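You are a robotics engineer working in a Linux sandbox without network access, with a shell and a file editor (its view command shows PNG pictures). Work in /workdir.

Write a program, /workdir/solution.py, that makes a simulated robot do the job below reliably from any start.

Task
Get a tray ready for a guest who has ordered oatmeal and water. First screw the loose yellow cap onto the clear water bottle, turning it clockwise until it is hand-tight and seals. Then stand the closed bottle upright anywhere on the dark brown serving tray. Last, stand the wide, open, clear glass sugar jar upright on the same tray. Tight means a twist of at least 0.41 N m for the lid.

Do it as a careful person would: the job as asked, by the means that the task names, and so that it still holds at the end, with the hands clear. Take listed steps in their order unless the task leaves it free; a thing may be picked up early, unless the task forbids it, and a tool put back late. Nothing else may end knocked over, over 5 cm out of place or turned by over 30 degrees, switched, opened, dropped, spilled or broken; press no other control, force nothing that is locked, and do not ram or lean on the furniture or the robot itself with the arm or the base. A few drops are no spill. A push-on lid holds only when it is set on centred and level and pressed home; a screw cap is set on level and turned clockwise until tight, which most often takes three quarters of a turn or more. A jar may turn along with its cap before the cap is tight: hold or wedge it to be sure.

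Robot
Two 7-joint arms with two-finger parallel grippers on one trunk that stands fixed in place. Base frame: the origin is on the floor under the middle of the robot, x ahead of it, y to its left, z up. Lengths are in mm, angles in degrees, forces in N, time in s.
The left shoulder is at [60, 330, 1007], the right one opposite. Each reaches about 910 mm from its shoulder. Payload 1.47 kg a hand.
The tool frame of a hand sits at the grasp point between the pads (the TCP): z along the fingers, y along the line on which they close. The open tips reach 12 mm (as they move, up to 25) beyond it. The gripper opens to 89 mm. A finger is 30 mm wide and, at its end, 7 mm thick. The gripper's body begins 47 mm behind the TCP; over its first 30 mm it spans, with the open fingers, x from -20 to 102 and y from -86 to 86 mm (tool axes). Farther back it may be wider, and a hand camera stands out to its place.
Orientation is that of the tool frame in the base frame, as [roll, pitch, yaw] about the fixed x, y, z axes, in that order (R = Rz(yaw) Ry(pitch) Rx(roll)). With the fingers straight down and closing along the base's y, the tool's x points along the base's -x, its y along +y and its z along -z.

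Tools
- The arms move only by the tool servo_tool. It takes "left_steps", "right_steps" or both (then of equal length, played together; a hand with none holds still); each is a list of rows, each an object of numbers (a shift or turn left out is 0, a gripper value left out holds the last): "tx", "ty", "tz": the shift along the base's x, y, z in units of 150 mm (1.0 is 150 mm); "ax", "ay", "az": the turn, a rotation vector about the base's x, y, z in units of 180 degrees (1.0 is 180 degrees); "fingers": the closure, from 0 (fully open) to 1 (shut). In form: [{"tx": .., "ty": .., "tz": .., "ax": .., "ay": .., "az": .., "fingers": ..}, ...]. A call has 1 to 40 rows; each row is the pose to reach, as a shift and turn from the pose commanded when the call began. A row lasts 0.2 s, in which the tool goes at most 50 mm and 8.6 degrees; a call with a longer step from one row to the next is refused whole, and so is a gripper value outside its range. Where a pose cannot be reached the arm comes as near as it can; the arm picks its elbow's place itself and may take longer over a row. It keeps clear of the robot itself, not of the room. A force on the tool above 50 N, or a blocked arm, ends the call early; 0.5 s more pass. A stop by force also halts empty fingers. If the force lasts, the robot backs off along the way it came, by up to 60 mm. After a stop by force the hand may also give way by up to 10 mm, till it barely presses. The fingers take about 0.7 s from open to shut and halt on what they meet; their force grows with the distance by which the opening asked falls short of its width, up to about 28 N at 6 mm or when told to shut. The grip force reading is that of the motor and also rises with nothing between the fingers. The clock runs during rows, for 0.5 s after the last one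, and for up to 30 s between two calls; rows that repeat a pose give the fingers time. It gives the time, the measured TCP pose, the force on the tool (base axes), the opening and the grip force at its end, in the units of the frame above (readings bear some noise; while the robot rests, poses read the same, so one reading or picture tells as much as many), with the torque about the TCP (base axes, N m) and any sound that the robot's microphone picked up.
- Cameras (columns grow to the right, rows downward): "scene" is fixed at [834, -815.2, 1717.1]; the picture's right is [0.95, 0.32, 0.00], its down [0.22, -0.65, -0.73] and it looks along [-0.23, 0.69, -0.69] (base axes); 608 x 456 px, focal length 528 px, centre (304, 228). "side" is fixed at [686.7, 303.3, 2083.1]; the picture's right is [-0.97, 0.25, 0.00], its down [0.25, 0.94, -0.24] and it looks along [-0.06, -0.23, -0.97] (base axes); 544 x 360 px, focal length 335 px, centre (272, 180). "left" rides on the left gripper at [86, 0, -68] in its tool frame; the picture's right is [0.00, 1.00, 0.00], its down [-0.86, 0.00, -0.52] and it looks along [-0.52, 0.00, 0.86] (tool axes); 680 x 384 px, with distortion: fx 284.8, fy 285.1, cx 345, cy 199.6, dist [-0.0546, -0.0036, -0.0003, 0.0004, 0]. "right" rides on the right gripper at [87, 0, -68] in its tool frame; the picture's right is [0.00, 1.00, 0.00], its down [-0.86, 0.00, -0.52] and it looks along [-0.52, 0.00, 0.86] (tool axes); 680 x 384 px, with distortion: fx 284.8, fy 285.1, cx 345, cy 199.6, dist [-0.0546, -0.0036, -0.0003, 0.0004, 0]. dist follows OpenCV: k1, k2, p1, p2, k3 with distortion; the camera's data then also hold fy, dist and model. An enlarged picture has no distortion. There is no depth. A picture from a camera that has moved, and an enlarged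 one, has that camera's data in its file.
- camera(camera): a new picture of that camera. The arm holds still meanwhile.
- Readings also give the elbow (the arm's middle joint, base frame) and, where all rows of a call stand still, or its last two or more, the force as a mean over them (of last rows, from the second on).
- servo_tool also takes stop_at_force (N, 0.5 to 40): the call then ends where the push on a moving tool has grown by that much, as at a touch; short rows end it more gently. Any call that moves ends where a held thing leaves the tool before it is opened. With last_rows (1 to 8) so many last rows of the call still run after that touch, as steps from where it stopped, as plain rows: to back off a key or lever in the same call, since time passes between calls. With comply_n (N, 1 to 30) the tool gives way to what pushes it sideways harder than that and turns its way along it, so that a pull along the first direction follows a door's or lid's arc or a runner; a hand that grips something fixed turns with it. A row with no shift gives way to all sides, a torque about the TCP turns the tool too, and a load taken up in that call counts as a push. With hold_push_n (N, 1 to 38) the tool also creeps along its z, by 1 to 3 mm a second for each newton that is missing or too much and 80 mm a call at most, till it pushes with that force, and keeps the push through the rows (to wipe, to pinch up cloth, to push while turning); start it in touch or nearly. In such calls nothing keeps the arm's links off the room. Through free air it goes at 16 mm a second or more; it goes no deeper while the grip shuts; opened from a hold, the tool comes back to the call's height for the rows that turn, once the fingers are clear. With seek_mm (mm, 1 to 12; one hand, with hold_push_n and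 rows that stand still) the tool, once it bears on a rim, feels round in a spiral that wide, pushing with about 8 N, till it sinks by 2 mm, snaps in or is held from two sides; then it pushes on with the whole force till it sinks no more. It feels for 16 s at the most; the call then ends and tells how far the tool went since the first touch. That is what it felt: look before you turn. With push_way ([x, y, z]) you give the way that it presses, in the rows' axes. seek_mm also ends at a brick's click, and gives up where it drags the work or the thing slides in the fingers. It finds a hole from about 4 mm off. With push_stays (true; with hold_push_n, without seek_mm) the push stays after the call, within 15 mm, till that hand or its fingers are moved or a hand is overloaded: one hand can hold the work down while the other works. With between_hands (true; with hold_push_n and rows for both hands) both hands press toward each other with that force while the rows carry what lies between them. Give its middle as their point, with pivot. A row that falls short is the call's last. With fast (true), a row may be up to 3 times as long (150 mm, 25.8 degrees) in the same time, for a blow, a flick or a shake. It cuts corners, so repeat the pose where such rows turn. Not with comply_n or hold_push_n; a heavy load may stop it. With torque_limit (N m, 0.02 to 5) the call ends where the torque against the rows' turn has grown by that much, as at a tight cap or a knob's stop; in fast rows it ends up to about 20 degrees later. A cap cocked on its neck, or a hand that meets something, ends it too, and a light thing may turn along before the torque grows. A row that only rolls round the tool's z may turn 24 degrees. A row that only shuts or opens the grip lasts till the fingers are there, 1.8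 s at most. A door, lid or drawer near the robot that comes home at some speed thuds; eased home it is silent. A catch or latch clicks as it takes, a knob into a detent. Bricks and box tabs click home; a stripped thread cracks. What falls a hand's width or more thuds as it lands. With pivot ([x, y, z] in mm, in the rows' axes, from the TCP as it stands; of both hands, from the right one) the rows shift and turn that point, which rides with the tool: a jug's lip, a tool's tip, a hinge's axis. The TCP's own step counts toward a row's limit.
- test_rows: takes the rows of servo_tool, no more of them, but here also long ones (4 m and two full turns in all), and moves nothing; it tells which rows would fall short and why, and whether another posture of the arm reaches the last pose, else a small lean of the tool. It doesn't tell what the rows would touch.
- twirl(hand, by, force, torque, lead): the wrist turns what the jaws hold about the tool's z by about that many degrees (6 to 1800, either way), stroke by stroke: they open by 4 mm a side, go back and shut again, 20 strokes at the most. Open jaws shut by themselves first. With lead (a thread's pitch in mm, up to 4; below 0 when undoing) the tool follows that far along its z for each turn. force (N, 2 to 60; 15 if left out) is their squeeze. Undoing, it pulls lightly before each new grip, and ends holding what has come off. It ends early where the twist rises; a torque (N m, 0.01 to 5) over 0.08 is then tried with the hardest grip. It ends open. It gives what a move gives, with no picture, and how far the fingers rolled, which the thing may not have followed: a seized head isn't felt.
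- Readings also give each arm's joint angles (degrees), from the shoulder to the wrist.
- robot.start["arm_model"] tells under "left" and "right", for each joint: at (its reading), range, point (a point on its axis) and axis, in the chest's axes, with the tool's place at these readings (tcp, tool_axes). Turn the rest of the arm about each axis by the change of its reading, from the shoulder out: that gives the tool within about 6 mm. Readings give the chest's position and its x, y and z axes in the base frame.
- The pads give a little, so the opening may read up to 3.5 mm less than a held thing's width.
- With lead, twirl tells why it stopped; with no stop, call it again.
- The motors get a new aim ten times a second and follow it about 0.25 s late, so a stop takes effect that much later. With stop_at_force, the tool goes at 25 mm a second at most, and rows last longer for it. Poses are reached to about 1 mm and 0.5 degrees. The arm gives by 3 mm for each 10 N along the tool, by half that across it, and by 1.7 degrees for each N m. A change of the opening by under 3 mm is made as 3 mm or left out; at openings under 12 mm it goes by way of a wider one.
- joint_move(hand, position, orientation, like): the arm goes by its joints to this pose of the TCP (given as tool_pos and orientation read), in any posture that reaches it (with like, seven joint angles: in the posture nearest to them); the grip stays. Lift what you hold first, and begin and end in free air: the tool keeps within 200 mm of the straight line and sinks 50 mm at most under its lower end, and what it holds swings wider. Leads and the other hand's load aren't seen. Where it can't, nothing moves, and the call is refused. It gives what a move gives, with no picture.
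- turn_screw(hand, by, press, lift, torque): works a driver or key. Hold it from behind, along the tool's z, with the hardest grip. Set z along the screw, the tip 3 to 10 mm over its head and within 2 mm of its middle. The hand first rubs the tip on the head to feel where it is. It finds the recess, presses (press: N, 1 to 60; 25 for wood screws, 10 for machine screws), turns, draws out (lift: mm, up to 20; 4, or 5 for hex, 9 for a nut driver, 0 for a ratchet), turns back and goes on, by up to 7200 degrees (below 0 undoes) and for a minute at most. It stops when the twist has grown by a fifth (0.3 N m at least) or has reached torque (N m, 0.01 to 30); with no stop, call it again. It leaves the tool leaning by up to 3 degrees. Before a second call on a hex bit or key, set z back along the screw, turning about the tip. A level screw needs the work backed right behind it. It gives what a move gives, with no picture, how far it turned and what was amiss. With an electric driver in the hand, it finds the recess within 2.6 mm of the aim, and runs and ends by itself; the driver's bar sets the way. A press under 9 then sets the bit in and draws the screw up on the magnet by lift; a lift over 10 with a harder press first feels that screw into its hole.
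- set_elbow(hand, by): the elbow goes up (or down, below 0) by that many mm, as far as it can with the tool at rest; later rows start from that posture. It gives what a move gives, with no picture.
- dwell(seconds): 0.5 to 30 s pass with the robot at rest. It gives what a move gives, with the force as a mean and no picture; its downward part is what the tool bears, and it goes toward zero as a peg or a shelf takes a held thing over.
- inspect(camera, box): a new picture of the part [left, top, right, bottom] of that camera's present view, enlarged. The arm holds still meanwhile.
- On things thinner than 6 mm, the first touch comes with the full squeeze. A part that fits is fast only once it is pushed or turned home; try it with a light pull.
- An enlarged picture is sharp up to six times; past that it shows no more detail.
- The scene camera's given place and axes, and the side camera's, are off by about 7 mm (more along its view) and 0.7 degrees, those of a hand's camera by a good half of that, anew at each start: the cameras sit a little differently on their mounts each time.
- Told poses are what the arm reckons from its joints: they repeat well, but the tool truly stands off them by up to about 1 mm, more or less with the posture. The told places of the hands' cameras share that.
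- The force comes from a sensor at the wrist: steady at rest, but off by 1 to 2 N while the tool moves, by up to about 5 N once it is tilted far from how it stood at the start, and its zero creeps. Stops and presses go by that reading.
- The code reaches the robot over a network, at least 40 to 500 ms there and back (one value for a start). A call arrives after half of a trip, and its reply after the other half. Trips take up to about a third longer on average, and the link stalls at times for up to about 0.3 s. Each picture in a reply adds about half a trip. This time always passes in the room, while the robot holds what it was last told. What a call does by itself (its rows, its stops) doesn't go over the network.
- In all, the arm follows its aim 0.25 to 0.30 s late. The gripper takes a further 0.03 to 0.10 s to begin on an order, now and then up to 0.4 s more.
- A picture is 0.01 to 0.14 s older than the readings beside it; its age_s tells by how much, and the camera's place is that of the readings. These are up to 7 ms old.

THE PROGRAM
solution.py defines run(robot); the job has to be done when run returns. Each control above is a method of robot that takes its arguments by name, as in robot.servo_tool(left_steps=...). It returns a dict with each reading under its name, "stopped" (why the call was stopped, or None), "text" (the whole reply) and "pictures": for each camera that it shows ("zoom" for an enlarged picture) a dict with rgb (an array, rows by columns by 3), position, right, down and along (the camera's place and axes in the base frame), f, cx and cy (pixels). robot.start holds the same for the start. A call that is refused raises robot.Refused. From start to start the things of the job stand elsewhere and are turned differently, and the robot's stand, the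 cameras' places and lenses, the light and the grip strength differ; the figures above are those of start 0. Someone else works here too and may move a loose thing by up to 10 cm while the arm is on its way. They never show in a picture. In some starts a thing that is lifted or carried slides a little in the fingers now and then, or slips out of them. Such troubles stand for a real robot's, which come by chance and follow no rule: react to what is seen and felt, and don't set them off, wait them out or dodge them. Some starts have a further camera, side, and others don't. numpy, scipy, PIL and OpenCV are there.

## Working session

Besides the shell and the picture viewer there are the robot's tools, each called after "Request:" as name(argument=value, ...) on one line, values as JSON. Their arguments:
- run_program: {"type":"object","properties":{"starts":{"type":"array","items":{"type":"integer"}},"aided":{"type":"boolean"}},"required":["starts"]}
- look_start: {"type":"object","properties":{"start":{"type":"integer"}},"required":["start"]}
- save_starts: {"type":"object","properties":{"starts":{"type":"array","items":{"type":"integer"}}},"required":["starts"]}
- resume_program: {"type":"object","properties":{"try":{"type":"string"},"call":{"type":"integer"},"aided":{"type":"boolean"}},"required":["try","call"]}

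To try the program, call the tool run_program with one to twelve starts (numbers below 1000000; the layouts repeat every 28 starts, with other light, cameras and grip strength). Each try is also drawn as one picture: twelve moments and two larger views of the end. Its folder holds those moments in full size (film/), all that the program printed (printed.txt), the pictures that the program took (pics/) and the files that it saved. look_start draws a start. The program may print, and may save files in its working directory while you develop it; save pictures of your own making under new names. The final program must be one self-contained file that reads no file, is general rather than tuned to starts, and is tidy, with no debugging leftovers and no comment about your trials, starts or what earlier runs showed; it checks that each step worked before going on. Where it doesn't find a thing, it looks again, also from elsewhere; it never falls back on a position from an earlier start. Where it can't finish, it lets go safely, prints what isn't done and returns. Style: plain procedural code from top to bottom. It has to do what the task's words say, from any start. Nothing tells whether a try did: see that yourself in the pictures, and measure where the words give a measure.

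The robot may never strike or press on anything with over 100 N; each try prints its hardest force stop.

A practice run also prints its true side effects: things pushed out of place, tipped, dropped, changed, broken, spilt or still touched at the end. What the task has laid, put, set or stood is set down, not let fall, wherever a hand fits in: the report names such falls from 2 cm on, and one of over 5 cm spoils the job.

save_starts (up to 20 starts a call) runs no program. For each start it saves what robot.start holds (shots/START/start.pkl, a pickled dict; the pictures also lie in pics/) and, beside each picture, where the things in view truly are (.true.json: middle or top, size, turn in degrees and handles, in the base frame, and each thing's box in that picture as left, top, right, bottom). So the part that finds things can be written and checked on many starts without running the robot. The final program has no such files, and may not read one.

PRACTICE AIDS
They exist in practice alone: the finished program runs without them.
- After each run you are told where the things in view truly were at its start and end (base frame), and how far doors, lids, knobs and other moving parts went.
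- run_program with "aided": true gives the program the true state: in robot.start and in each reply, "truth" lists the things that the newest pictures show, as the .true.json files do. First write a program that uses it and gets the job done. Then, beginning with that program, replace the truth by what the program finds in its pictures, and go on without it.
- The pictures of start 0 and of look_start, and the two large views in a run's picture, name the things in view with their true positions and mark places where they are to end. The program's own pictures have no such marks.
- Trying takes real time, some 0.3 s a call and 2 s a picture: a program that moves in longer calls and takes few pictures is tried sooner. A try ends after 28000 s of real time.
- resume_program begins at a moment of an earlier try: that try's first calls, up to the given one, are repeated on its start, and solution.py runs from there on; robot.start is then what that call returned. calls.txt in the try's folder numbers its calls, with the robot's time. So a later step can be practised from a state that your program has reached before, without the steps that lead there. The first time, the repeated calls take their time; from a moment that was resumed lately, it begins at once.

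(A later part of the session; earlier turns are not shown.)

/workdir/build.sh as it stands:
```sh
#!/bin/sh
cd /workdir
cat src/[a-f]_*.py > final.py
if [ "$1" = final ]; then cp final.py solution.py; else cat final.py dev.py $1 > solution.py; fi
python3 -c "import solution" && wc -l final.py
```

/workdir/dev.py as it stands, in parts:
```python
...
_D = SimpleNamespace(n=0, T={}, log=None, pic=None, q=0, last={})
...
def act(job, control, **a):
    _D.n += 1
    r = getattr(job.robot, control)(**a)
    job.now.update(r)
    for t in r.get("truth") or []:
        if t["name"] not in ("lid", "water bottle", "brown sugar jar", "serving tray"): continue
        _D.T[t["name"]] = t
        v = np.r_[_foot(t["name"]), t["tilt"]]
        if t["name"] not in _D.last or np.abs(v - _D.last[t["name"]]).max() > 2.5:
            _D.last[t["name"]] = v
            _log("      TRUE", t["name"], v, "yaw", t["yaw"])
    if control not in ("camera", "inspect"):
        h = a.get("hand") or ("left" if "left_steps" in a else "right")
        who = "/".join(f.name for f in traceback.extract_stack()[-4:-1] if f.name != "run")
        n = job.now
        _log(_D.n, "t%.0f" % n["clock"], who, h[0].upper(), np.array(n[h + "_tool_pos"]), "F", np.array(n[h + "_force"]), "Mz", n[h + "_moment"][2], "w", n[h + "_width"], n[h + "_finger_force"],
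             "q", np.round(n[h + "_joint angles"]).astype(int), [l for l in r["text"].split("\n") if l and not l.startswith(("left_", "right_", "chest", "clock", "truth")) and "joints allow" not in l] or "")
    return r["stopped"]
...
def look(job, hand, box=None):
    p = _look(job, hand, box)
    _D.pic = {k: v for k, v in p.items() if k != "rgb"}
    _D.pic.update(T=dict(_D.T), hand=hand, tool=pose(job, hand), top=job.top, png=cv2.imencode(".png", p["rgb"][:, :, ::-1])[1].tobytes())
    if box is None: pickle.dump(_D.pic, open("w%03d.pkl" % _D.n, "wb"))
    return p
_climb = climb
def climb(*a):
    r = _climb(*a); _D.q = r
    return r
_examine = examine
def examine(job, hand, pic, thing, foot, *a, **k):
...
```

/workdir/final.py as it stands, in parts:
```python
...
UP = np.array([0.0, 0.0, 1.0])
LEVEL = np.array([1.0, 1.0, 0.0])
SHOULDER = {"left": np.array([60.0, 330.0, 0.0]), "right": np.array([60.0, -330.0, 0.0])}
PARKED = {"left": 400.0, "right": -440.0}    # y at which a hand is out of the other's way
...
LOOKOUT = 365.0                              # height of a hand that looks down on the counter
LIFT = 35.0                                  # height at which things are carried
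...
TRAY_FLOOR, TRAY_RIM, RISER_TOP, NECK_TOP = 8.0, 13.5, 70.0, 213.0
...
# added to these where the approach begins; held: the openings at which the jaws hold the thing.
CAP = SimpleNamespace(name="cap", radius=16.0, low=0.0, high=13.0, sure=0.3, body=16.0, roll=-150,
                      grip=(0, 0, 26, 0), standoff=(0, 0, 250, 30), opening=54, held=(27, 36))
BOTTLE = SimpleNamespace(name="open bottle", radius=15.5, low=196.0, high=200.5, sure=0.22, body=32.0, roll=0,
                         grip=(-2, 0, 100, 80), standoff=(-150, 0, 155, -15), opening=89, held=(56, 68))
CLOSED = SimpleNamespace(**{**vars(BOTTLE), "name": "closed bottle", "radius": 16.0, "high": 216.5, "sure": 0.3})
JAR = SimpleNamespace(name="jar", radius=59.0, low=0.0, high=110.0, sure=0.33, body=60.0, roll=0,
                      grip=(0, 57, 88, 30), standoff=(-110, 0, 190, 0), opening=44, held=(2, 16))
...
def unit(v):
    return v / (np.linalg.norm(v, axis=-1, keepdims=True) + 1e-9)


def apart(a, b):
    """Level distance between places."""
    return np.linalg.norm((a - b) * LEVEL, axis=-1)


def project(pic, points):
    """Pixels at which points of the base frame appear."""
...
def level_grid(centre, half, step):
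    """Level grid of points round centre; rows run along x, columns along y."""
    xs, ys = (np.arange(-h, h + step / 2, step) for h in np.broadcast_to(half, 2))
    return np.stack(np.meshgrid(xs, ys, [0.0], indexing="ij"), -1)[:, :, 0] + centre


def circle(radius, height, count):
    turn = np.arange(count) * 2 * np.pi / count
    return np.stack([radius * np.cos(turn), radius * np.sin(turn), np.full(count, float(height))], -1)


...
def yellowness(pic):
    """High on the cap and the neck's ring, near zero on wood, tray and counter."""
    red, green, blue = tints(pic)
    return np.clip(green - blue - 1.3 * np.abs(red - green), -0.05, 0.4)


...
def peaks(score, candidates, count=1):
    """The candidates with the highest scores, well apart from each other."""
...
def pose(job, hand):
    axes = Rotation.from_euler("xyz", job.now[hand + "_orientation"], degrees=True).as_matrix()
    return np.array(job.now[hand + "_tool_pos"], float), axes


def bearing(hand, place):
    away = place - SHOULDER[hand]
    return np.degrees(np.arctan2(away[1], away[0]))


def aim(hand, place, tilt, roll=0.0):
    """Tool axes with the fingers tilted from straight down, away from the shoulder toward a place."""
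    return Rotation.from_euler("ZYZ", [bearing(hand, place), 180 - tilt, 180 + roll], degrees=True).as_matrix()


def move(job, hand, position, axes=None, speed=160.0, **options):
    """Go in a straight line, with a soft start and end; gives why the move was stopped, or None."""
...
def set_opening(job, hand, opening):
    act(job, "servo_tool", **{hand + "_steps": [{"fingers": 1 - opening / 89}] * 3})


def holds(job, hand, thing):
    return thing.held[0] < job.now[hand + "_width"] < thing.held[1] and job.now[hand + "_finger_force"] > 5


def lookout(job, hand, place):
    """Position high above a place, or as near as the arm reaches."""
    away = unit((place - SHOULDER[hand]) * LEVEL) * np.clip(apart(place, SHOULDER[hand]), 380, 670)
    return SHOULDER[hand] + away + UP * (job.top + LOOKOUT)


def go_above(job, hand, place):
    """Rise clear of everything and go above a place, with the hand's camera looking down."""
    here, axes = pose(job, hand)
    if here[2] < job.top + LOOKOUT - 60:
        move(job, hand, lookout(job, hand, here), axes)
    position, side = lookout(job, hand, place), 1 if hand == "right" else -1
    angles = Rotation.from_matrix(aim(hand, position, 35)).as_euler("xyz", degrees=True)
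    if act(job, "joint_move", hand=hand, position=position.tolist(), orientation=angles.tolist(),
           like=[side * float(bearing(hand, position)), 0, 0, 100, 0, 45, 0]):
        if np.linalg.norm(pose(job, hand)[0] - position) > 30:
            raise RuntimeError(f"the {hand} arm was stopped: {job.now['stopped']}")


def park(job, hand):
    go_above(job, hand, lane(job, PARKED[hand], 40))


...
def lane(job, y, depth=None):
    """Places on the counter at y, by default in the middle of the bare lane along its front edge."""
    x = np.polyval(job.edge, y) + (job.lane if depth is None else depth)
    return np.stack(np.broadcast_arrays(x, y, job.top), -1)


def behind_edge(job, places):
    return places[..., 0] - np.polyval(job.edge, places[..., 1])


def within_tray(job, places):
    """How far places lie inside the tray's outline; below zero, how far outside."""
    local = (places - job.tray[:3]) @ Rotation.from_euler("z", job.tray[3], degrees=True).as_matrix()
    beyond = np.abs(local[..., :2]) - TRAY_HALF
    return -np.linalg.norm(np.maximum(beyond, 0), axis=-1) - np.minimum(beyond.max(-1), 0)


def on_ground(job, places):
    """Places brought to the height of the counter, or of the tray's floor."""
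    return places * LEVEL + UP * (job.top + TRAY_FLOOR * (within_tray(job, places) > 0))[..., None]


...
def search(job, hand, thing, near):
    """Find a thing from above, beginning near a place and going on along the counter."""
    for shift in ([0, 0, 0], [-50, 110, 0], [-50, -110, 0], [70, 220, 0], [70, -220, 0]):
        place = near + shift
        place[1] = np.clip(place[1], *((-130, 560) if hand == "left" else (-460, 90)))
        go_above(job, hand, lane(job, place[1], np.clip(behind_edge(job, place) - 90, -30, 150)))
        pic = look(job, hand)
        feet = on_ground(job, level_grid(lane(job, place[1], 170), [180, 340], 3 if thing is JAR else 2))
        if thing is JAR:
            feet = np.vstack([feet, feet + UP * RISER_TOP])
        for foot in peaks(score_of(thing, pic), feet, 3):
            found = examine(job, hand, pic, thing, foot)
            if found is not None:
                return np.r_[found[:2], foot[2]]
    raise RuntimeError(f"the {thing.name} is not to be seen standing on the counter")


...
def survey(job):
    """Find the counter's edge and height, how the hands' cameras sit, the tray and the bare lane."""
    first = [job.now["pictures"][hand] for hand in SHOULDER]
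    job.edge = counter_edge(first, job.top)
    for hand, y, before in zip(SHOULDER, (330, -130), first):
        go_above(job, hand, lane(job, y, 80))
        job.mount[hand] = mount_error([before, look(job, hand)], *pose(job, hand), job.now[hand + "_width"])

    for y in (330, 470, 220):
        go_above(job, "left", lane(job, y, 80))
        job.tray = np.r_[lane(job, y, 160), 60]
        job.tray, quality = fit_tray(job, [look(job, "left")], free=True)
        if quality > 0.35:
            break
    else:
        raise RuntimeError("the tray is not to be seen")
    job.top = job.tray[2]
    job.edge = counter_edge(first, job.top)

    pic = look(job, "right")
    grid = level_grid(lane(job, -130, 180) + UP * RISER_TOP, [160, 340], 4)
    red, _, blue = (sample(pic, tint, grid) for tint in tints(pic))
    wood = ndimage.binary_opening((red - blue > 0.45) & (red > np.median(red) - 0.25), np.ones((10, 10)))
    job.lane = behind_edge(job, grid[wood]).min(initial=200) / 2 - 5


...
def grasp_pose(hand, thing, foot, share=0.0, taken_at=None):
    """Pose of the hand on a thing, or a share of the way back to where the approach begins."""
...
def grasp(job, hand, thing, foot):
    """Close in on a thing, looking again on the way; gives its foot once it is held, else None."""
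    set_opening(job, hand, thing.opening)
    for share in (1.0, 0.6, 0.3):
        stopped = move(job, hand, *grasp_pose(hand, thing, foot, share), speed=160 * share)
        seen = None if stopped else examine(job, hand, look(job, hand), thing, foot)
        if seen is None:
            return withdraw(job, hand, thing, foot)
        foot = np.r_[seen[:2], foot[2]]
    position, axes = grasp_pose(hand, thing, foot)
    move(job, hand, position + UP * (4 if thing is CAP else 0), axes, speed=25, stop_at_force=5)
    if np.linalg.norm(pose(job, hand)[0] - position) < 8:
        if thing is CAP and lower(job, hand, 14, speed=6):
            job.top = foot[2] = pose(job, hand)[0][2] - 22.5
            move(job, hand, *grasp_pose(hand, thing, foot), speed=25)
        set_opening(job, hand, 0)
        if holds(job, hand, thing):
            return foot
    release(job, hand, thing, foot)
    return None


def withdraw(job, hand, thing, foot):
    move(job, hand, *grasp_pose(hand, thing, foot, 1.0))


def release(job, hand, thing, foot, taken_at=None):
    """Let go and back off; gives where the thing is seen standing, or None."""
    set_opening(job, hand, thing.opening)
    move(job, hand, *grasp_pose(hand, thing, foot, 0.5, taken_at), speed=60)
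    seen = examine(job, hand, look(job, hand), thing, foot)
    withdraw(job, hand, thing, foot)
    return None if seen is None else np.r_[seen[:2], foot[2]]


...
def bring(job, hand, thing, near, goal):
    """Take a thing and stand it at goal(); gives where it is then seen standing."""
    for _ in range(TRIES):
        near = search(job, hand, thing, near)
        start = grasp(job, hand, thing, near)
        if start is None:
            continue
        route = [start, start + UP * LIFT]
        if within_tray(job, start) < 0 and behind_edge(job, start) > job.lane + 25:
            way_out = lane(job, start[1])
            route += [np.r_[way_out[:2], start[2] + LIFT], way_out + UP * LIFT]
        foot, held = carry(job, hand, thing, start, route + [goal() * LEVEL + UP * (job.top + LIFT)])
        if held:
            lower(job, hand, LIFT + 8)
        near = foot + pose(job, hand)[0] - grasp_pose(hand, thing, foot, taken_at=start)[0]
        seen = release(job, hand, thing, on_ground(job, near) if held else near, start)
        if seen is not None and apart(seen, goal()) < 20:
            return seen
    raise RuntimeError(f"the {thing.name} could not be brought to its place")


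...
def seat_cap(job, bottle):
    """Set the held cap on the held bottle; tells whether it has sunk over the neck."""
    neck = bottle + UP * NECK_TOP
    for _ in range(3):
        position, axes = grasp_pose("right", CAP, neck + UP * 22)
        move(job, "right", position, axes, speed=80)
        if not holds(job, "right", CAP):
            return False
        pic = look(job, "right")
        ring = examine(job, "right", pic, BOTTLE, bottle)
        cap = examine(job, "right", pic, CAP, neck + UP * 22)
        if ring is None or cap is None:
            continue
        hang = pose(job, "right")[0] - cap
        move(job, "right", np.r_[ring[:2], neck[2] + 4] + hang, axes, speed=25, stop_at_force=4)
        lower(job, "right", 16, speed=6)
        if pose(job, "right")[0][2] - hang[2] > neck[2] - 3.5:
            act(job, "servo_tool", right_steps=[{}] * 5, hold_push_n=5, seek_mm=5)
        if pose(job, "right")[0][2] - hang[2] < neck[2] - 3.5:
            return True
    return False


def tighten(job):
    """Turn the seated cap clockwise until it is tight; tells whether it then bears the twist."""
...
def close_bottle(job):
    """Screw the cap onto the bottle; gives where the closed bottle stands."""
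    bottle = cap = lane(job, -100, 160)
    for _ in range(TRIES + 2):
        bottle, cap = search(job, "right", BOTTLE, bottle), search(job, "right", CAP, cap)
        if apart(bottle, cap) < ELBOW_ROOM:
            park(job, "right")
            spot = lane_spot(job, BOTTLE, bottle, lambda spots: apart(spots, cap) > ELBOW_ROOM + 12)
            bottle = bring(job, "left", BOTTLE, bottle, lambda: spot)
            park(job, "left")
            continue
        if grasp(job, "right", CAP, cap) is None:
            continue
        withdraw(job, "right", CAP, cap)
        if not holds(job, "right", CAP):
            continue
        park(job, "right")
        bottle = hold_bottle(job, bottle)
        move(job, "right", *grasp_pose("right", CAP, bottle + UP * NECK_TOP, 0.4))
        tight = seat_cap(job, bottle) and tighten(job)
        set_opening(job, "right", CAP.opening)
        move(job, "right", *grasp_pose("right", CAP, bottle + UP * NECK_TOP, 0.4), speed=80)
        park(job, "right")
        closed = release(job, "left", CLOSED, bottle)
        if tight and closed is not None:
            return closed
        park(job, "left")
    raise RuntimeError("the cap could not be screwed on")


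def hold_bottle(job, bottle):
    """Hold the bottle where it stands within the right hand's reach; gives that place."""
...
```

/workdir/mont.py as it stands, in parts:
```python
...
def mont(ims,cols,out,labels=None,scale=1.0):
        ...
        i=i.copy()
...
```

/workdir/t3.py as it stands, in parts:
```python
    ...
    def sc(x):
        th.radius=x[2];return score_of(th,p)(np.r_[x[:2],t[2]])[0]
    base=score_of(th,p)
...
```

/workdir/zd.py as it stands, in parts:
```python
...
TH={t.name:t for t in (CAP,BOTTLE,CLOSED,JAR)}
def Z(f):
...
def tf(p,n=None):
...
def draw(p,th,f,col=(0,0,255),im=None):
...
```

View /workdir/v/a.png

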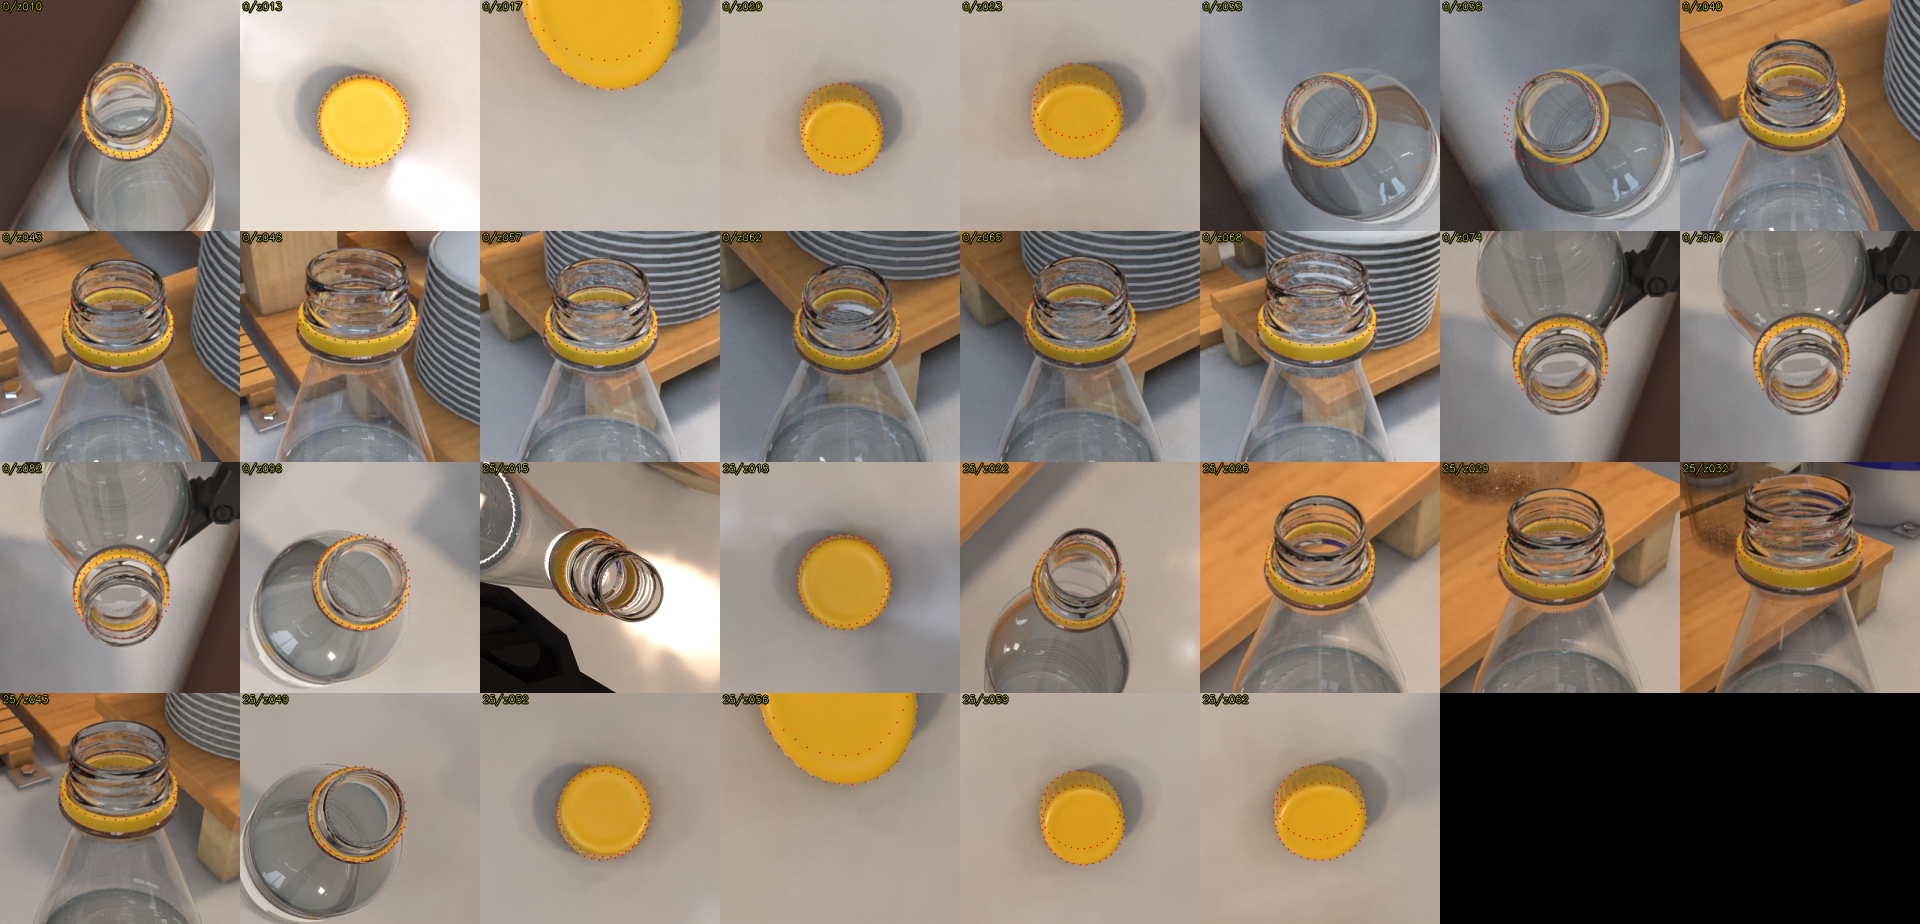

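```bash
cd /workdir && cat > ed.py <<'E'
import glob
def sub(old,new,count=1):
    hits=[f for f in glob.glob('/workdir/src/*.py') if old in open(f).read()]
    assert len(hits)==1,(hits,old)
    s=open(hits[0]).read();assert count!=1 or s.count(old)==1,(s.count(old),old)
    open(hits[0],'w').write(s.replace(old,new))
def fn(name,new):
    """replace top-level function"""
    import re
    hits=[f for f in glob.glob('/workdir/src/*.py') if re.search(r'^def %s\('%name,open(f).read(),re.M)]
    assert len(hits)==1,(hits,name)
    s=open(hits[0]).read();a=re.search(r'^def %s\('%name,s,re.M).start()
    m=re.search(r'\n\n\n(?=\S)',s[a:]);b=len(s) if m is None else a+m.start()+1
    new=new.strip('\n')
    s=s[:a]+new+'\n'+s[b:] if new else (s[:a]+s[b+2:] if m else s[:a].rstrip('\n')+'\n')
    open(hits[0],'w').write(s)
E
python3 - <<'E'
from ed import *
sub('name="cap", radius=16.0, low=0.0, high=13.0, sure=0.3','name="cap", radius=15.1, low=0.0, high=13.0, sure=0.42')
sub('standoff=(0, 0, 250, 30)','standoff=(-30, 0, 250, 15)')
sub('radius=15.5, low=196.0, high=200.5, sure=0.22','radius=15.6, low=196.0, high=200.5, sure=0.25')
sub('"radius": 16.0, "high": 216.5, "sure": 0.3','"radius": 15.3, "high": 216.5, "sure": 0.42')
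fn('go_above','''
def go_above(job, hand, place):
    """Rise clear of everything and go above a place, with the hand's camera looking down."""
    here = pose(job, hand)[0]
    for stop in [place] if here[2] > job.top + LOOKOUT - 30 else [here, place]:
        position, axes = lookout(job, hand, stop)
        if np.linalg.norm(position - pose(job, hand)[0]) > 15 and move(job, hand, position, axes):
            raise RuntimeError(f"the {hand} arm was stopped: {job.now['stopped']}")
''')
fn('lookout','''
def lookout(job, hand, place):
    """Pose high above a place, or as near to it as the arm reaches."""
    away = unit((place - SHOULDER[hand]) * LEVEL) * np.clip(apart(place, SHOULDER[hand]), 380, 670)
    return SHOULDER[hand] + away + UP * (job.top + LOOKOUT), aim(hand, place, 35)
''')
sub('''        go_above(job, hand, lane(job, y, 80))
        job.mount''','''        position, axes = lookout(job, hand, lane(job, y, 80))
        act(job, "joint_move", hand=hand, position=position.tolist(),
            orientation=Rotation.from_matrix(axes).as_euler("xyz", degrees=True).tolist(),
            like=[float(abs(bearing(hand, position))), 0, 0, 100, 0, 45, 0])
        job.mount''')
fn('examine','''
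def examine(job, hand, pic, thing, foot, sunk=0):
    """Enlarge the part of a picture where a thing should be; gives its foot, or None if it isn't there.

    With sunk, the thing may be up to that much lower, and its height is measured too."""
    hull = np.vstack([circle(thing.radius + 22, height, 12) for height in (thing.low - 8 - sunk, thing.high + 8)])
    pixels, size = project(pic, foot + hull), pic["rgb"].shape[1::-1]
    first, last = np.clip([pixels.min(0), pixels.max(0)], 0, size).astype(int)
    if (last - first).min() < 20:
        return None
    close = look(job, hand, first.tolist() + last.tolist())
    rough, fine = score_of(thing, close), score_of(thing, close, 0.5)
    found = peaks(rough, [level_grid(foot - UP * drop, 14, 1) for drop in range(0, sunk + 1, 2)])[0]
    free = 3 if sunk else 2
    for score in (rough, fine):
        found[:free] = climb(lambda x: score(np.r_[x, foot[free:]])[0], found[:free], 0.7)[0]
    return found if rough(found)[0] > thing.sure else None
''')
fn('score_of','''
def score_of(thing, pic, reach=1.3):
    return (glass_score if thing is JAR else yellow_score)(thing, pic, reach)
''')
sub('''            if found is not None:
                return np.r_[found[:2], foot[2]]''','''            if found is not None:
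                return found''')
sub("foot = np.r_[seen[:2], foot[2]]","foot = seen")
sub("    return None if seen is None else np.r_[seen[:2], foot[2]]","    return seen")
sub('CAP, neck + UP * 22)\n        if ring','CAP, neck + UP * 22, sunk=8)\n        if ring')
sub('''        route = [start, start + UP * LIFT]
        if within_tray(job, start) < 0 and behind_edge(job, start) > job.lane + 25:
            way_out = lane(job, start[1])
            route += [np.r_[way_out[:2], start[2] + LIFT], way_out + UP * LIFT]
        foot, held = carry(job, hand, thing, start, route + [goal() * LEVEL + UP * (job.top + LIFT)])
''','''        foot, held = carry(job, hand, thing, start, route(job, start, goal()))
''')
fn('carry','''
def route(job, start, end, lift=LIFT):
    """Way for a thing from where it stands to above another place, by the lane in front of the riser."""
    way = [start, start + UP * lift]
    if within_tray(job, start) < 0 and behind_edge(job, start) > job.lane + 25:
        way_out = lane(job, start[1])
        way += [np.r_[way_out[:2], start[2] + lift], way_out + UP * lift]
    return way + [np.r_[end[:2], job.top + lift]]


def carry(job, hand, thing, taken_at, way):
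    """Carry a held thing along a way, in short legs; gives how far it came and whether it is still held."""
    foot = way[0]
    for end in way[1:]:
        for foot in np.linspace(foot, end, int(np.linalg.norm(end - foot) / 130 + 1.99))[1:]:
            stopped = move(job, hand, *grasp_pose(hand, thing, foot, taken_at=taken_at), speed=70)
            if stopped or not holds(job, hand, thing):
                return foot, False
            if thing is not CAP:
                examine(job, hand, look(job, hand), thing, foot, sunk=30)
    return foot, True
''')
sub('''        withdraw(job, "right", CAP, cap)
        if not holds(job, "right", CAP):
            continue
        park(job, "right")
        bottle = hold_bottle(job, bottle)
        move(job, "right", *grasp_pose("right", CAP, bottle + UP * NECK_TOP, 0.4))
        tight = seat_cap(job, bottle) and tighten(job)
        set_opening(job, "right", CAP.opening)
        move(job, "right", *grasp_pose("right", CAP, bottle + UP * NECK_TOP, 0.4), speed=80)
''','''        way = route(job, cap, lane(job, PARKED["right"], 55), 20 if bottle[1] > cap[1] else NECK_TOP + 50)
        aside, held = carry(job, "right", CAP, cap, way)
        if not held:
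            continue
        bottle = hold_bottle(job, bottle)
        for place in (aside, bottle):
            move(job, "right", *grasp_pose("right", CAP, np.r_[place[:2], job.top + NECK_TOP], 0.2))
        tight = seat_cap(job, bottle) and tighten(job)
        if not tight:
            raise RuntimeError("not tight")
        set_opening(job, "right", CAP.opening)
        move(job, "right", *grasp_pose("right", CAP, bottle + UP * NECK_TOP, 0.2), speed=80)
''')
sub('''        if grasp(job, "right", CAP, cap) is None:
            continue
''','''        if grasp(job, "right", CAP, cap) is None:
            continue
        cap = on_ground(job, pose(job, "right")[0])
''')
s=open('dev.py').read()
s=s.replace('''_climb = climb
def climb(*a):
    r = _climb(*a); _D.q = r
    return r
''','''_score_of = score_of
def score_of(*a):
    f = _score_of(*a)
    def g(x):
        r = f(x); _D.q = (np.array(x), r[0])
        return r
    return g
''').replace('and "joints allow" not in l] or "")','and "joints allow" not in l] or "")').replace('[l for l in r["text"]','[l.replace("the force on the tool changed by as much as was asked","TOUCH").split("; the commanded")[0] for l in r["text"]')
open('dev.py','w').write(s)
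E
./build.sh
```

```text
580 final.py
```

Request:
run_program(starts=[0,25], aided=true)

```text
start 0: the program ran to its end; ended at 262 s after 204 calls; force stops 0; side effects: none; picture: runs/013_start0/film.png
truly, at the start (base frame, mm): water bottle middle [677.0, -16.0, 971.0], turned -176.0 degrees; serving tray middle [692.0, 259.0, 874.0], turned 87.0 degrees; brown sugar jar middle [736.0, -426.0, 990.0], turned -146.0 degrees; lid middle [556.0, -116.0, 871.0], turned 179.0 degrees; foam bowl middle [749.0, -200.0, 1041.0], turned -6.0 degrees; foam bowl middle [749.0, -200.0, 1034.0], turned -6.0 degrees; foam bowl middle [749.0, -200.0, 1028.0], turned -6.0 degrees; foam bowl middle [749.0, -200.0, 1021.0], turned -6.0 degrees; foam bowl middle [749.0, -200.0, 1015.0], turned -6.0 degrees; foam bowl middle [749.0, -200.0, 1008.0], turned -6.0 degrees
truly, at the end (base frame, mm): water bottle middle [702.0, 353.0, 979.0], turned -141.0 degrees; serving tray middle [692.0, 259.0, 874.0], turned 87.0 degrees; brown sugar jar middle [736.0, -426.0, 990.0], turned -146.0 degrees; lid middle [702.0, 353.0, 1083.0], turned -46.0 degrees; foam bowl middle [749.0, -200.0, 1041.0], turned -6.0 degrees; foam bowl middle [749.0, -200.0, 1034.0], turned -6.0 degrees; foam bowl middle [749.0, -200.0, 1028.0], turned -6.0 degrees; foam bowl middle [749.0, -200.0, 1021.0], turned -6.0 degrees; foam bowl middle [749.0, -200.0, 1015.0], turned -6.0 degrees; apple middle [697.0, 696.0, 1123.0], turned -148.0 degrees; foam bowl middle [749.0, -200.0, 1008.0], turned -6.0 degrees; foam bowl middle [749.0, -200.0, 1002.0], turned -6.0 degrees; bowl riser middle [747.0, -300.0, 900.0], turned -91.0 degrees; foam bowl middle [749.0, -200.0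, 996.0], turned -6.0 degrees; oatmeal kettle lid middle [813.0, -781.0, 1199.0], turned to -0.0 degrees (shut 0.0, open 100.0); foam bowl middle [749.0, -200.0, 989.0], turned -6.0 degrees
truly, parts that move: fruit rings knob turns from 0 (shut) to 360 (open) degrees: 0 at the start, 0 to 0 on the way, 0 at the end; berry flakes knob turns from 0 (shut) to 360 (open) degrees: 0 at the start, 0 to 0 on the way, 0 at the end; raisin flakes knob turns from 0 (shut) to 360 (open) degrees: 0 at the start, 0 to 0 on the way, 0 at the end; oatmeal kettle lid turns from 0 (shut) to 100 (open) degrees: -0 at the start, -0 to -0 on the way, -0 at the end
380, 240), lambda: spot)
  File "solution.py", line 483, in bring
    raise RuntimeError(f"the {thing.name} could not be brought to its place")
RuntimeError: the jar could not be brought to its place

start 25: the program ran to its end; ended at 93 s after 92 calls; force stops 0; side effects: none; picture: runs/013_start25/film.png
truly, at the start (base frame, mm): water bottle middle [659.0, -258.0, 977.0], turned -42.0 degrees; serving tray middle [714.0, 423.0, 879.0], turned 101.0 degrees; brown sugar jar middle [889.0, -425.0, 995.0], turned -71.0 degrees
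truly, at the end (base frame, mm): water bottle middle [659.0, -258.0, 977.0], turned -42.0 degrees; serving tray middle [714.0, 423.0, 879.0], turned 101.0 degrees; brown sugar jar middle [889.0, -425.0, 995.0], turned -71.0 degrees; lid middle [652.0, -127.0, 877.0], turned -177.0 degrees; foam bowl middle [852.0, -195.0, 1046.0], turned -2.0 degrees; foam bowl middle [852.0, -195.0, 1040.0], turned -2.0 degrees; foam bowl middle [852.0, -195.0, 1033.0], turned -2.0 degrees; foam bowl middle [852.0, -195.0, 1027.0], turned -2.0 degrees; foam bowl middle [852.0, -195.0, 1020.0], turned -2.0 degrees; foam bowl middle [852.0, -195.0, 1014.0], turned -2.0 degrees; foam bowl middle [852.0, -195.0, 1007.0], turned -2.0 degrees; foam bowl middle [852.0, -195.0, 1001.0], turned -2.0 degrees; foam bowl middle [852.0, -195.0, 995.0], turned -2.0 degrees; foam bowl middle [852.0, -195.0, 988.0], turned -2.0 degrees; foam bowl middle [852.0, -195.0, 982.0], turned -2.0 degrees; foam bowl middle [852.0, -195.0, 975.0], turned -2.0 degrees
truly, parts that move: fruit rings knob turns from 0 (shut) to 360 (open) degrees: 0 at the start, 0 to 0 on the way, 0 at the end; berry flakes knob turns from 0 (shut) to 360 (open) degrees: 0 at the start, 0 to 0 on the way, 0 at the end
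e, lambda: spot)
  File "solution.py", line 483, in bring
    raise RuntimeError(f"the {thing.name} could not be brought to its place")
RuntimeError: the open bottle could not be brought to its place
```

```bash
cd /workdir && sed -n '/hold_bottle\/grasp\/set_op/,$p' runs/013_start0/log.txt | sed 's/ q \[[^]]*\]//' | cut -c1-175 | sed -n '9,105p' | grep -v "grasp/move"; echo; grep SEE runs/013_start25/log.txt | sed -n 6,12p
```

```text
73 t94 hold_bottle/grasp/set_opening L [562.  -23.6 965.4] F [ 0.9 -0.6  1.8] Mz -0.02 w 61.5 27.4 
      TRUE lid [ 529. -441. 1130.    2.] yaw 140.0
74 t97 close_bottle/move R [ 527.2 -438.9 1153.7] F [ 0.1  0.2 -0.5] Mz -0.01 w 31.2 27.6 
      TRUE lid [ 562.  -27. 1132.    3.] yaw -177.0
75 t100 close_bottle/move R [ 558.7  -27.2 1153.8] F [-0.1  0.1 -0.3] Mz -0.01 w 31.2 26.6 
      TRUE lid [ 566.  -26. 1106.    0.] yaw -177.0
76 t102 close_bottle/seat_cap/move R [ 564.1  -25.5 1126.4] F [0. 0. 0.] Mz 0.0 w 31.2 26.5 
78    SEE seat_cap right open bottle ok q 0.45 [563.7 -23.5 865. ] exp [-0.3  1.5  0. ] err [0.7 0.5 0. ]
79    SEE seat_cap right cap ok q 0.70 [ 567.6  -25.3 1102.4] exp [ 3.6 -0.3  2.4] err [ 1.6  0.7 -3.6]
      TRUE lid [ 563.  -24. 1086.    0.] yaw -177.0
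80 t104 close_bottle/seat_cap/move R [ 560.4  -23.8 1106.1] F [ 0.1  0.3 -0.2] Mz -0.01 w 31.2 26.7 
      TRUE lid [ 563.  -24. 1071.    0.] yaw -178.0
81 t108 seat_cap/lower/move R [ 560.8  -24.3 1091.7] F [ 0.  -0.5  1.8] Mz 0.0 w 31.2 26.8 
      TRUE lid [ 563.  -25. 1068.    0.] yaw -86.0
82 t125 close_bottle/tighten R [ 562.2  -24.3 1088.9] F [ 0.1  0.3 -0.1] Mz 0.0 w 46.0 0.1 ['fingers rolled: 261.0', 'strokes: 3', 'stopped: the twist at the wrist rose to the
83 t127 close_bottle/tighten/set_opening R [ 562.3  -24.  1088.9] F [0.6 0.5 0. ] Mz 0.0 w 31.2 27.6 
84 t128 close_bottle/tighten R [ 562.3  -24.  1088.9] F [0.4 0.3 0. ] Mz 0.11 w 31.2 28.0 
85 t129 close_bottle/tighten R [ 562.3  -24.  1088.9] F [ 0.3 -0.2  0. ] Mz 0.29 w 31.2 28.2 
86 t130 close_bottle/tighten R [ 562.2  -24.  1088.9] F [ 0.2 -0.5  0. ] Mz 0.55 w 31.2 28.5 
87 t132 close_bottle/set_opening R [ 562.2  -24.  1088.9] F [ 0.   0.2 -0.4] Mz 0.0 w 54.0 0.1 
88 t140 close_bottle/move R [ 557.9  -27.3 1150.4] F [-0.4  0.5  0. ] Mz 0.0 w 54.0 0.1 ['right hand out of reach, approached as far as the arm can: row 38 (row 38: joint 7 at
89 t141 park/go_above/move R [ 557.4  -28.  1148.8] F [ 0.1  0.4 -0.1] Mz -0.01 w 54.0 0.1 ['right hand out of reach, approached as far as the arm can: row 2 (row 2: joint 7 a
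90 t147 park/go_above/move R [ 518.6 -440.5 1231. ] F [-1.2  0.1 -1.5] Mz 0.01 w 54.0 0.1 
91 t149 close_bottle/release/set_opening L [562.4 -23.9 965.2] F [ 1.  -0.3  2. ] Mz -0.04 w 88.8 0.1 
92 t152 close_bottle/release/move L [ 500.8   18.9 1041.9] F [ 1.1 -0.7  1.6] Mz -0.01 w 88.8 0.1 
94    SEE release left closed bottle ok q 0.67 [564.3 -25.  865. ] exp [0.3 0.  0. ] err [ 0.3 -1.   0. ]
95 t154 release/withdraw/move L [ 438.9   62.8 1120.6] F [ 0.7 -0.8  1.6] Mz 0.04 w 88.8 0.1 
96 t156 search/go_above/move L [ 440.1   63.3 1229.6] F [0.5 0.1 0.2] Mz -0.03 w 88.8 0.2 
97 t158 search/go_above/move L [ 473.6  -25.5 1229.9] F [ 0.6 -0.4  0.6] Mz -0.01 w 88.8 0.1 
99    SEE search left closed bottle ok q 0.74 [562.7 -26.8 865. ] exp [-0.1  0.2  0. ] err [-1.3 -2.8  0. ]
100 t159 bring/grasp/set_opening L [ 474.1  -25.4 1230.3] F [ 0.1 -0.8  0.4] Mz 0.05 w 88.8 0.2 
103    SEE grasp left closed bottle ok q 0.68 [564.3 -26.3 865. ] exp [1.6 0.5 0. ] err [ 0.3 -2.3  0. ]
106    SEE grasp left closed bottle ok q 0.62 [564.5 -25.6 865. ] exp [0.2 0.7 0. ] err [ 0.5 -1.6  0. ]
109    SEE grasp left closed bottle ok q 0.50 [564.  -24.5 865. ] exp [-0.5  1.1  0. ] err [-0.  -0.5  0. ]
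111 t172 bring/grasp/set_opening L [562.1 -23.7 965.2] F [ 1.7 -0.6  2.2] Mz -0.06 w 61.5 28.0 
      TRUE water bottle [565. -24. 899.   1.] yaw 179.0
      TRUE lid [ 566.  -24. 1103.    1.] yaw -86.0
112 t174 bring/carry/move L [562.9 -23.3 999.9] F [ 0.9 -0.3 -2.2] Mz -0.04 w 61.5 27.4 
114    SEE carry left closed bottle NONE q 0.35 [576.7 -38.1 881.8] exp [ 12.7 -13.6 -18.2] err [ 12.7 -14.1 -17.2]
      TRUE water bottle [598.  71. 898.   0.] yaw -169.0
      TRUE lid [ 598.   70. 1102.    0.] yaw -73.0
115 t177 bring/carry/move L [596.1  71.  999.9] F [ 0.8  0.2 -2.5] Mz -0.08 w 61.2 25.8 
117    SEE carry left closed bottle NONE q 0.32 [606.2  68.3 879.5] exp [  7.7  -1.6 -20.5] err [  8.2  -1.7 -18.5]
      TRUE water bottle [633. 164. 898.   0.] yaw -159.0
      TRUE lid [ 633.  164. 1102.    0.] yaw -64.0
118 t180 bring/carry/move L [631.2 164.7 999.9] F [ 0.5  0.2 -1.8] Mz -0.04 w 61.2 26.9 
120    SEE carry left closed bottle NONE q 0.34 [631.6 159.1 880.5] exp [ -1.4  -5.2 -19.5] err [ -1.4  -4.9 -17.5]
      TRUE water bottle [667. 259. 898.   0.] yaw -150.0
      TRUE lid [ 668.  259. 1102.    0.] yaw -55.0
121 t184 bring/carry/move L [ 665.5  259.1 1000.3] F [ 0.6  0.6 -2.4] Mz -0.1 w 61.2 27.0 
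123    SEE carry left closed bottle NONE q 0.28 [681.1 253.5 879.6] exp [ 13.6  -5.2 -20.4] err [ 14.1  -5.5 -18.4]
      TRUE water bottle [702. 353. 898.   0.] yaw -141.0
      TRUE lid [ 702.  353. 1102.    0.] yaw -46.0
124 t187 bring/carry/move L [ 700.5  352.9 1000.4] F [ 0.8  1.  -2.6] Mz -0.14 w 61.2 26.9 
126    SEE carry left closed bottle NONE q 0.37 [705.3 354.5 879.7] exp [  3.3   1.5 -20.3] err [  3.3   1.5 -18.3]
      TRUE water bottle [702. 353. 873.   0.] yaw -141.0
      TRUE lid [ 702.  354. 1076.    0.] yaw -46.0
127 t190 bring/lower/move L [700.7 353.3 974.6] F [ 1.   1.2 -1.2] Mz -0.2 w 61.2 26.7 ['stopped in row 14 (left hand): TOUCH']
128 t192 bring/release/set_opening L [700.7 353.3 974.6] F [0.3 1.  2.1] Mz -0.15 w 88.8 0.2 
129 t195 bring/release/move L [ 624.8  350.2 1049.6] F [0.5 1.  1.7] Mz -0.14 w 88.8 0.0 
131    SEE release left closed bottle ok q 0.71 [702.5 352.7 873. ] exp [-0.2 -0.7  0. ] err [ 0.5 -0.3  0. ]
132 t197 release/withdraw/move L [ 551.3  347.9 1128.4] F [0.2 1.5 1.9] Mz -0.2 w 88.8 0.1 
133 t200 park/go_above/move L [ 550.8  347.5 1230.4] F [0.  0.9 1.1] Mz -0.08 w 88.8 0.1 
134 t201 park/go_above/move L [ 531.5  399.7 1229.3] F [0.5 0.6 0.3] Mz -0.05 w 88.8 0.0 
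135 t203 search/go_above/move R [ 629.5 -380.2 1229.2] F [-1.  -0.2 -1.4] Mz 0.01 w 54.0 0.0 
137    SEE search right jar NONE q 0.32 [ 739.3 -427.5  935. ] exp [ 0.  -1.5  0. ] err [ 3.3 -1.5  0. ]
138    SEE search right jar NONE q 0.25 [ 745.9 -603.1  935. ] exp [ 0.6 -0.1  0. ] err [   9.9 -177.1    0. ]
139    SEE search right jar NONE q 0.19 [ 753.7 -647.5  865. ] exp [2.4 3.5 0. ] err [  17.7 -221.5  -70. ]
140 t206 search/go_above/move R [ 579.2 -269.7 1230.7] F [-0.7 -0.3 -1.1] Mz 0.01 w 54.0 0.1 
142    SEE search right jar NONE q 0.19 [ 735.5 -427.9  935. ] exp [-2.5 -0.9  0. ] err [-0.5 -1.9  0. ]
143    SEE search right jar NONE q 0.15 [ 473.7 -350.8  865. ] exp [-0.3 -1.8  0. ] err [-262.3   75.2  -70. ]
144    SEE search right jar NONE q 0.21 [ 696.  -325.1  935. ] exp [ 0.  -0.1  0. ] err [-40.  100.9   0. ]
145 t211 search/go_above/move R [ 579.  -460.  1229.9] F [-1.6  0.3 -1.3] Mz 0.0 w 54.0 0.1 
147    SEE search right jar ok q 0.33 [ 739.8 -428.3  935. ] exp [-1.3 -3.3  0. ] err [ 3.8 -2.3  0. ]
148 t213 bring/grasp/set_opening R [ 579.  -459.8 1229.9] F [-1.6  0.2 -1.5] Mz 0.02 w 44.5 0.1 
151    SEE grasp right jar NONE q 0.28 [ 736.8 -423.9  935. ] exp [-3.   4.4  0. ] err [0.8 2.1 0. ]
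152 t216 grasp/withdraw/move R [ 622.8 -468.6 1213.3] F [-0.8  0.  -1.2] Mz 0.0 w 44.5 0.0 
153 t218 search/go_above/move R [ 628.6 -428.7 1230.3] F [-0.5 -0.1 -1.7] Mz 0.02 w 44.5 0.0 
155    SEE search right jar NONE q 0.25 [ 739.  -429.2  935. ] exp [ 0.5 -2.8  0. ] err [ 3.  -3.2  0. ]
156    SEE search right jar NONE q 0.20 [ 684.3 -323.9  935. ] exp [-0.2 -2.6  0. ] err [-51.7 102.1   0. ]
157    SEE search right jar NONE q 0.14 [ 508.4 -449.8  865. ] exp [0.8 3.6 0. ] err [-227.6  -23.8  -70. ]
158 t222 search/go_above/move R [ 599.7 -317.6 1230.1] F [-0.7 -0.4 -0.9] Mz 0.02 w 44.5 0.0 
160    SEE search right jar ok q 0.41 [ 739.5 -427.6  935. ] exp [-0.7 -0.3  0. ] err [ 3.5 -1.6  0. ]
161 t224 bring/grasp/set_opening R [ 599.4 -318.3 1229.6] F [-0.7 -0.1 -1.3] Mz 0.0 w 44.0 0.2 
164    SEE grasp right jar NONE q 0.28 [ 737.3 -424.4  935. ] exp [-2.2  3.3  0. ] err [1.3 1.6 0. ]
165 t228 grasp/withdraw/move R [ 622.7 -468.4 1213.4] F [-0.9  0.1 -1.2] Mz 0.0 w 44.0 0.0 
166 t230 search/go_above/move R [ 628.5 -427.3 1229.7] F [-1.   0.  -1.2] Mz 0.01 w 44.0 0.0 
168    SEE search right jar NONE q 0.17 [ 738.5 -423.5  935. ] exp [0.  5.1 0. ] err [2.5 2.5 0. ]
169    SEE search right jar NONE q 0.19 [ 683.6 -322.1  935. ] exp [-0.9  1.6  0. ] err [-52.4 103.9   0. ]
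170    SEE search right jar NONE q 0.18 [ 734.1 -638.   935. ] exp [ -7.5 -11.4   0. ] err [  -1.9 -212.     0. ]
171 t233 search/go_above/move R [ 599.  -318.  1230.1] F [-0.6 -0.1 -1.5] Mz 0.0 w 44.0 0.1 

21    SEE search left open bottle ok q 0.28 [ 658.7 -257.8  869.6] exp [-1.3  2.2  0. ] err [-0.3  0.2 -0.4]
25    SEE grasp left open bottle ok q 0.49 [ 661.3 -260.1  869.6] exp [ 2.5 -2.3  0. ] err [ 2.3 -2.1 -0.4]
28    SEE grasp left open bottle ok q 0.37 [ 661.4 -260.4  869.6] exp [ 0.1 -0.3  0. ] err [ 2.4 -2.4 -0.4]
31    SEE grasp left open bottle NONE q 0.23 [ 661.4 -259.8  869.6] exp [0.  0.6 0. ] err [ 2.4 -1.8 -0.4]
36    SEE search left open bottle ok q 0.37 [ 659.7 -260.3  869.6] exp [-0.3 -0.3  0. ] err [ 0.7 -2.3 -0.4]
40    SEE grasp left open bottle ok q 0.49 [ 661.4 -260.1  869.6] exp [1.7 0.2 0. ] err [ 2.4 -2.1 -0.4]
43    SEE grasp left open bottle ok q 0.35 [ 661.7 -260.3  869.6] exp [ 0.3 -0.2  0. ] err [ 2.7 -2.3 -0.4]
```

```bash
cd /workdir && cat > t4.py <<'E'
from zd import *
ims=[];L=[]
for f in ['0/z137','0/z142','0/z151','0/z168','0/z079','0/z078','0/z114','25/z031','25/z021']:
    p=Z('runs/013_start'+f+'.pkl');th=TH[p['thing']];t=tf(p)
    ims.append(draw(p,th,t));L.append(f)
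    if f[:2]=='25' or f=='0/z079':
        y=yellowness(p);ims.append(cv2.cvtColor(np.uint8((y+.05)/.45*255),cv2.COLOR_GRAY2BGR));L.append('')
mont(ims,3,'v/a.png',L,0.95)
E
python3 t4.py
```

```text
(no output)
```

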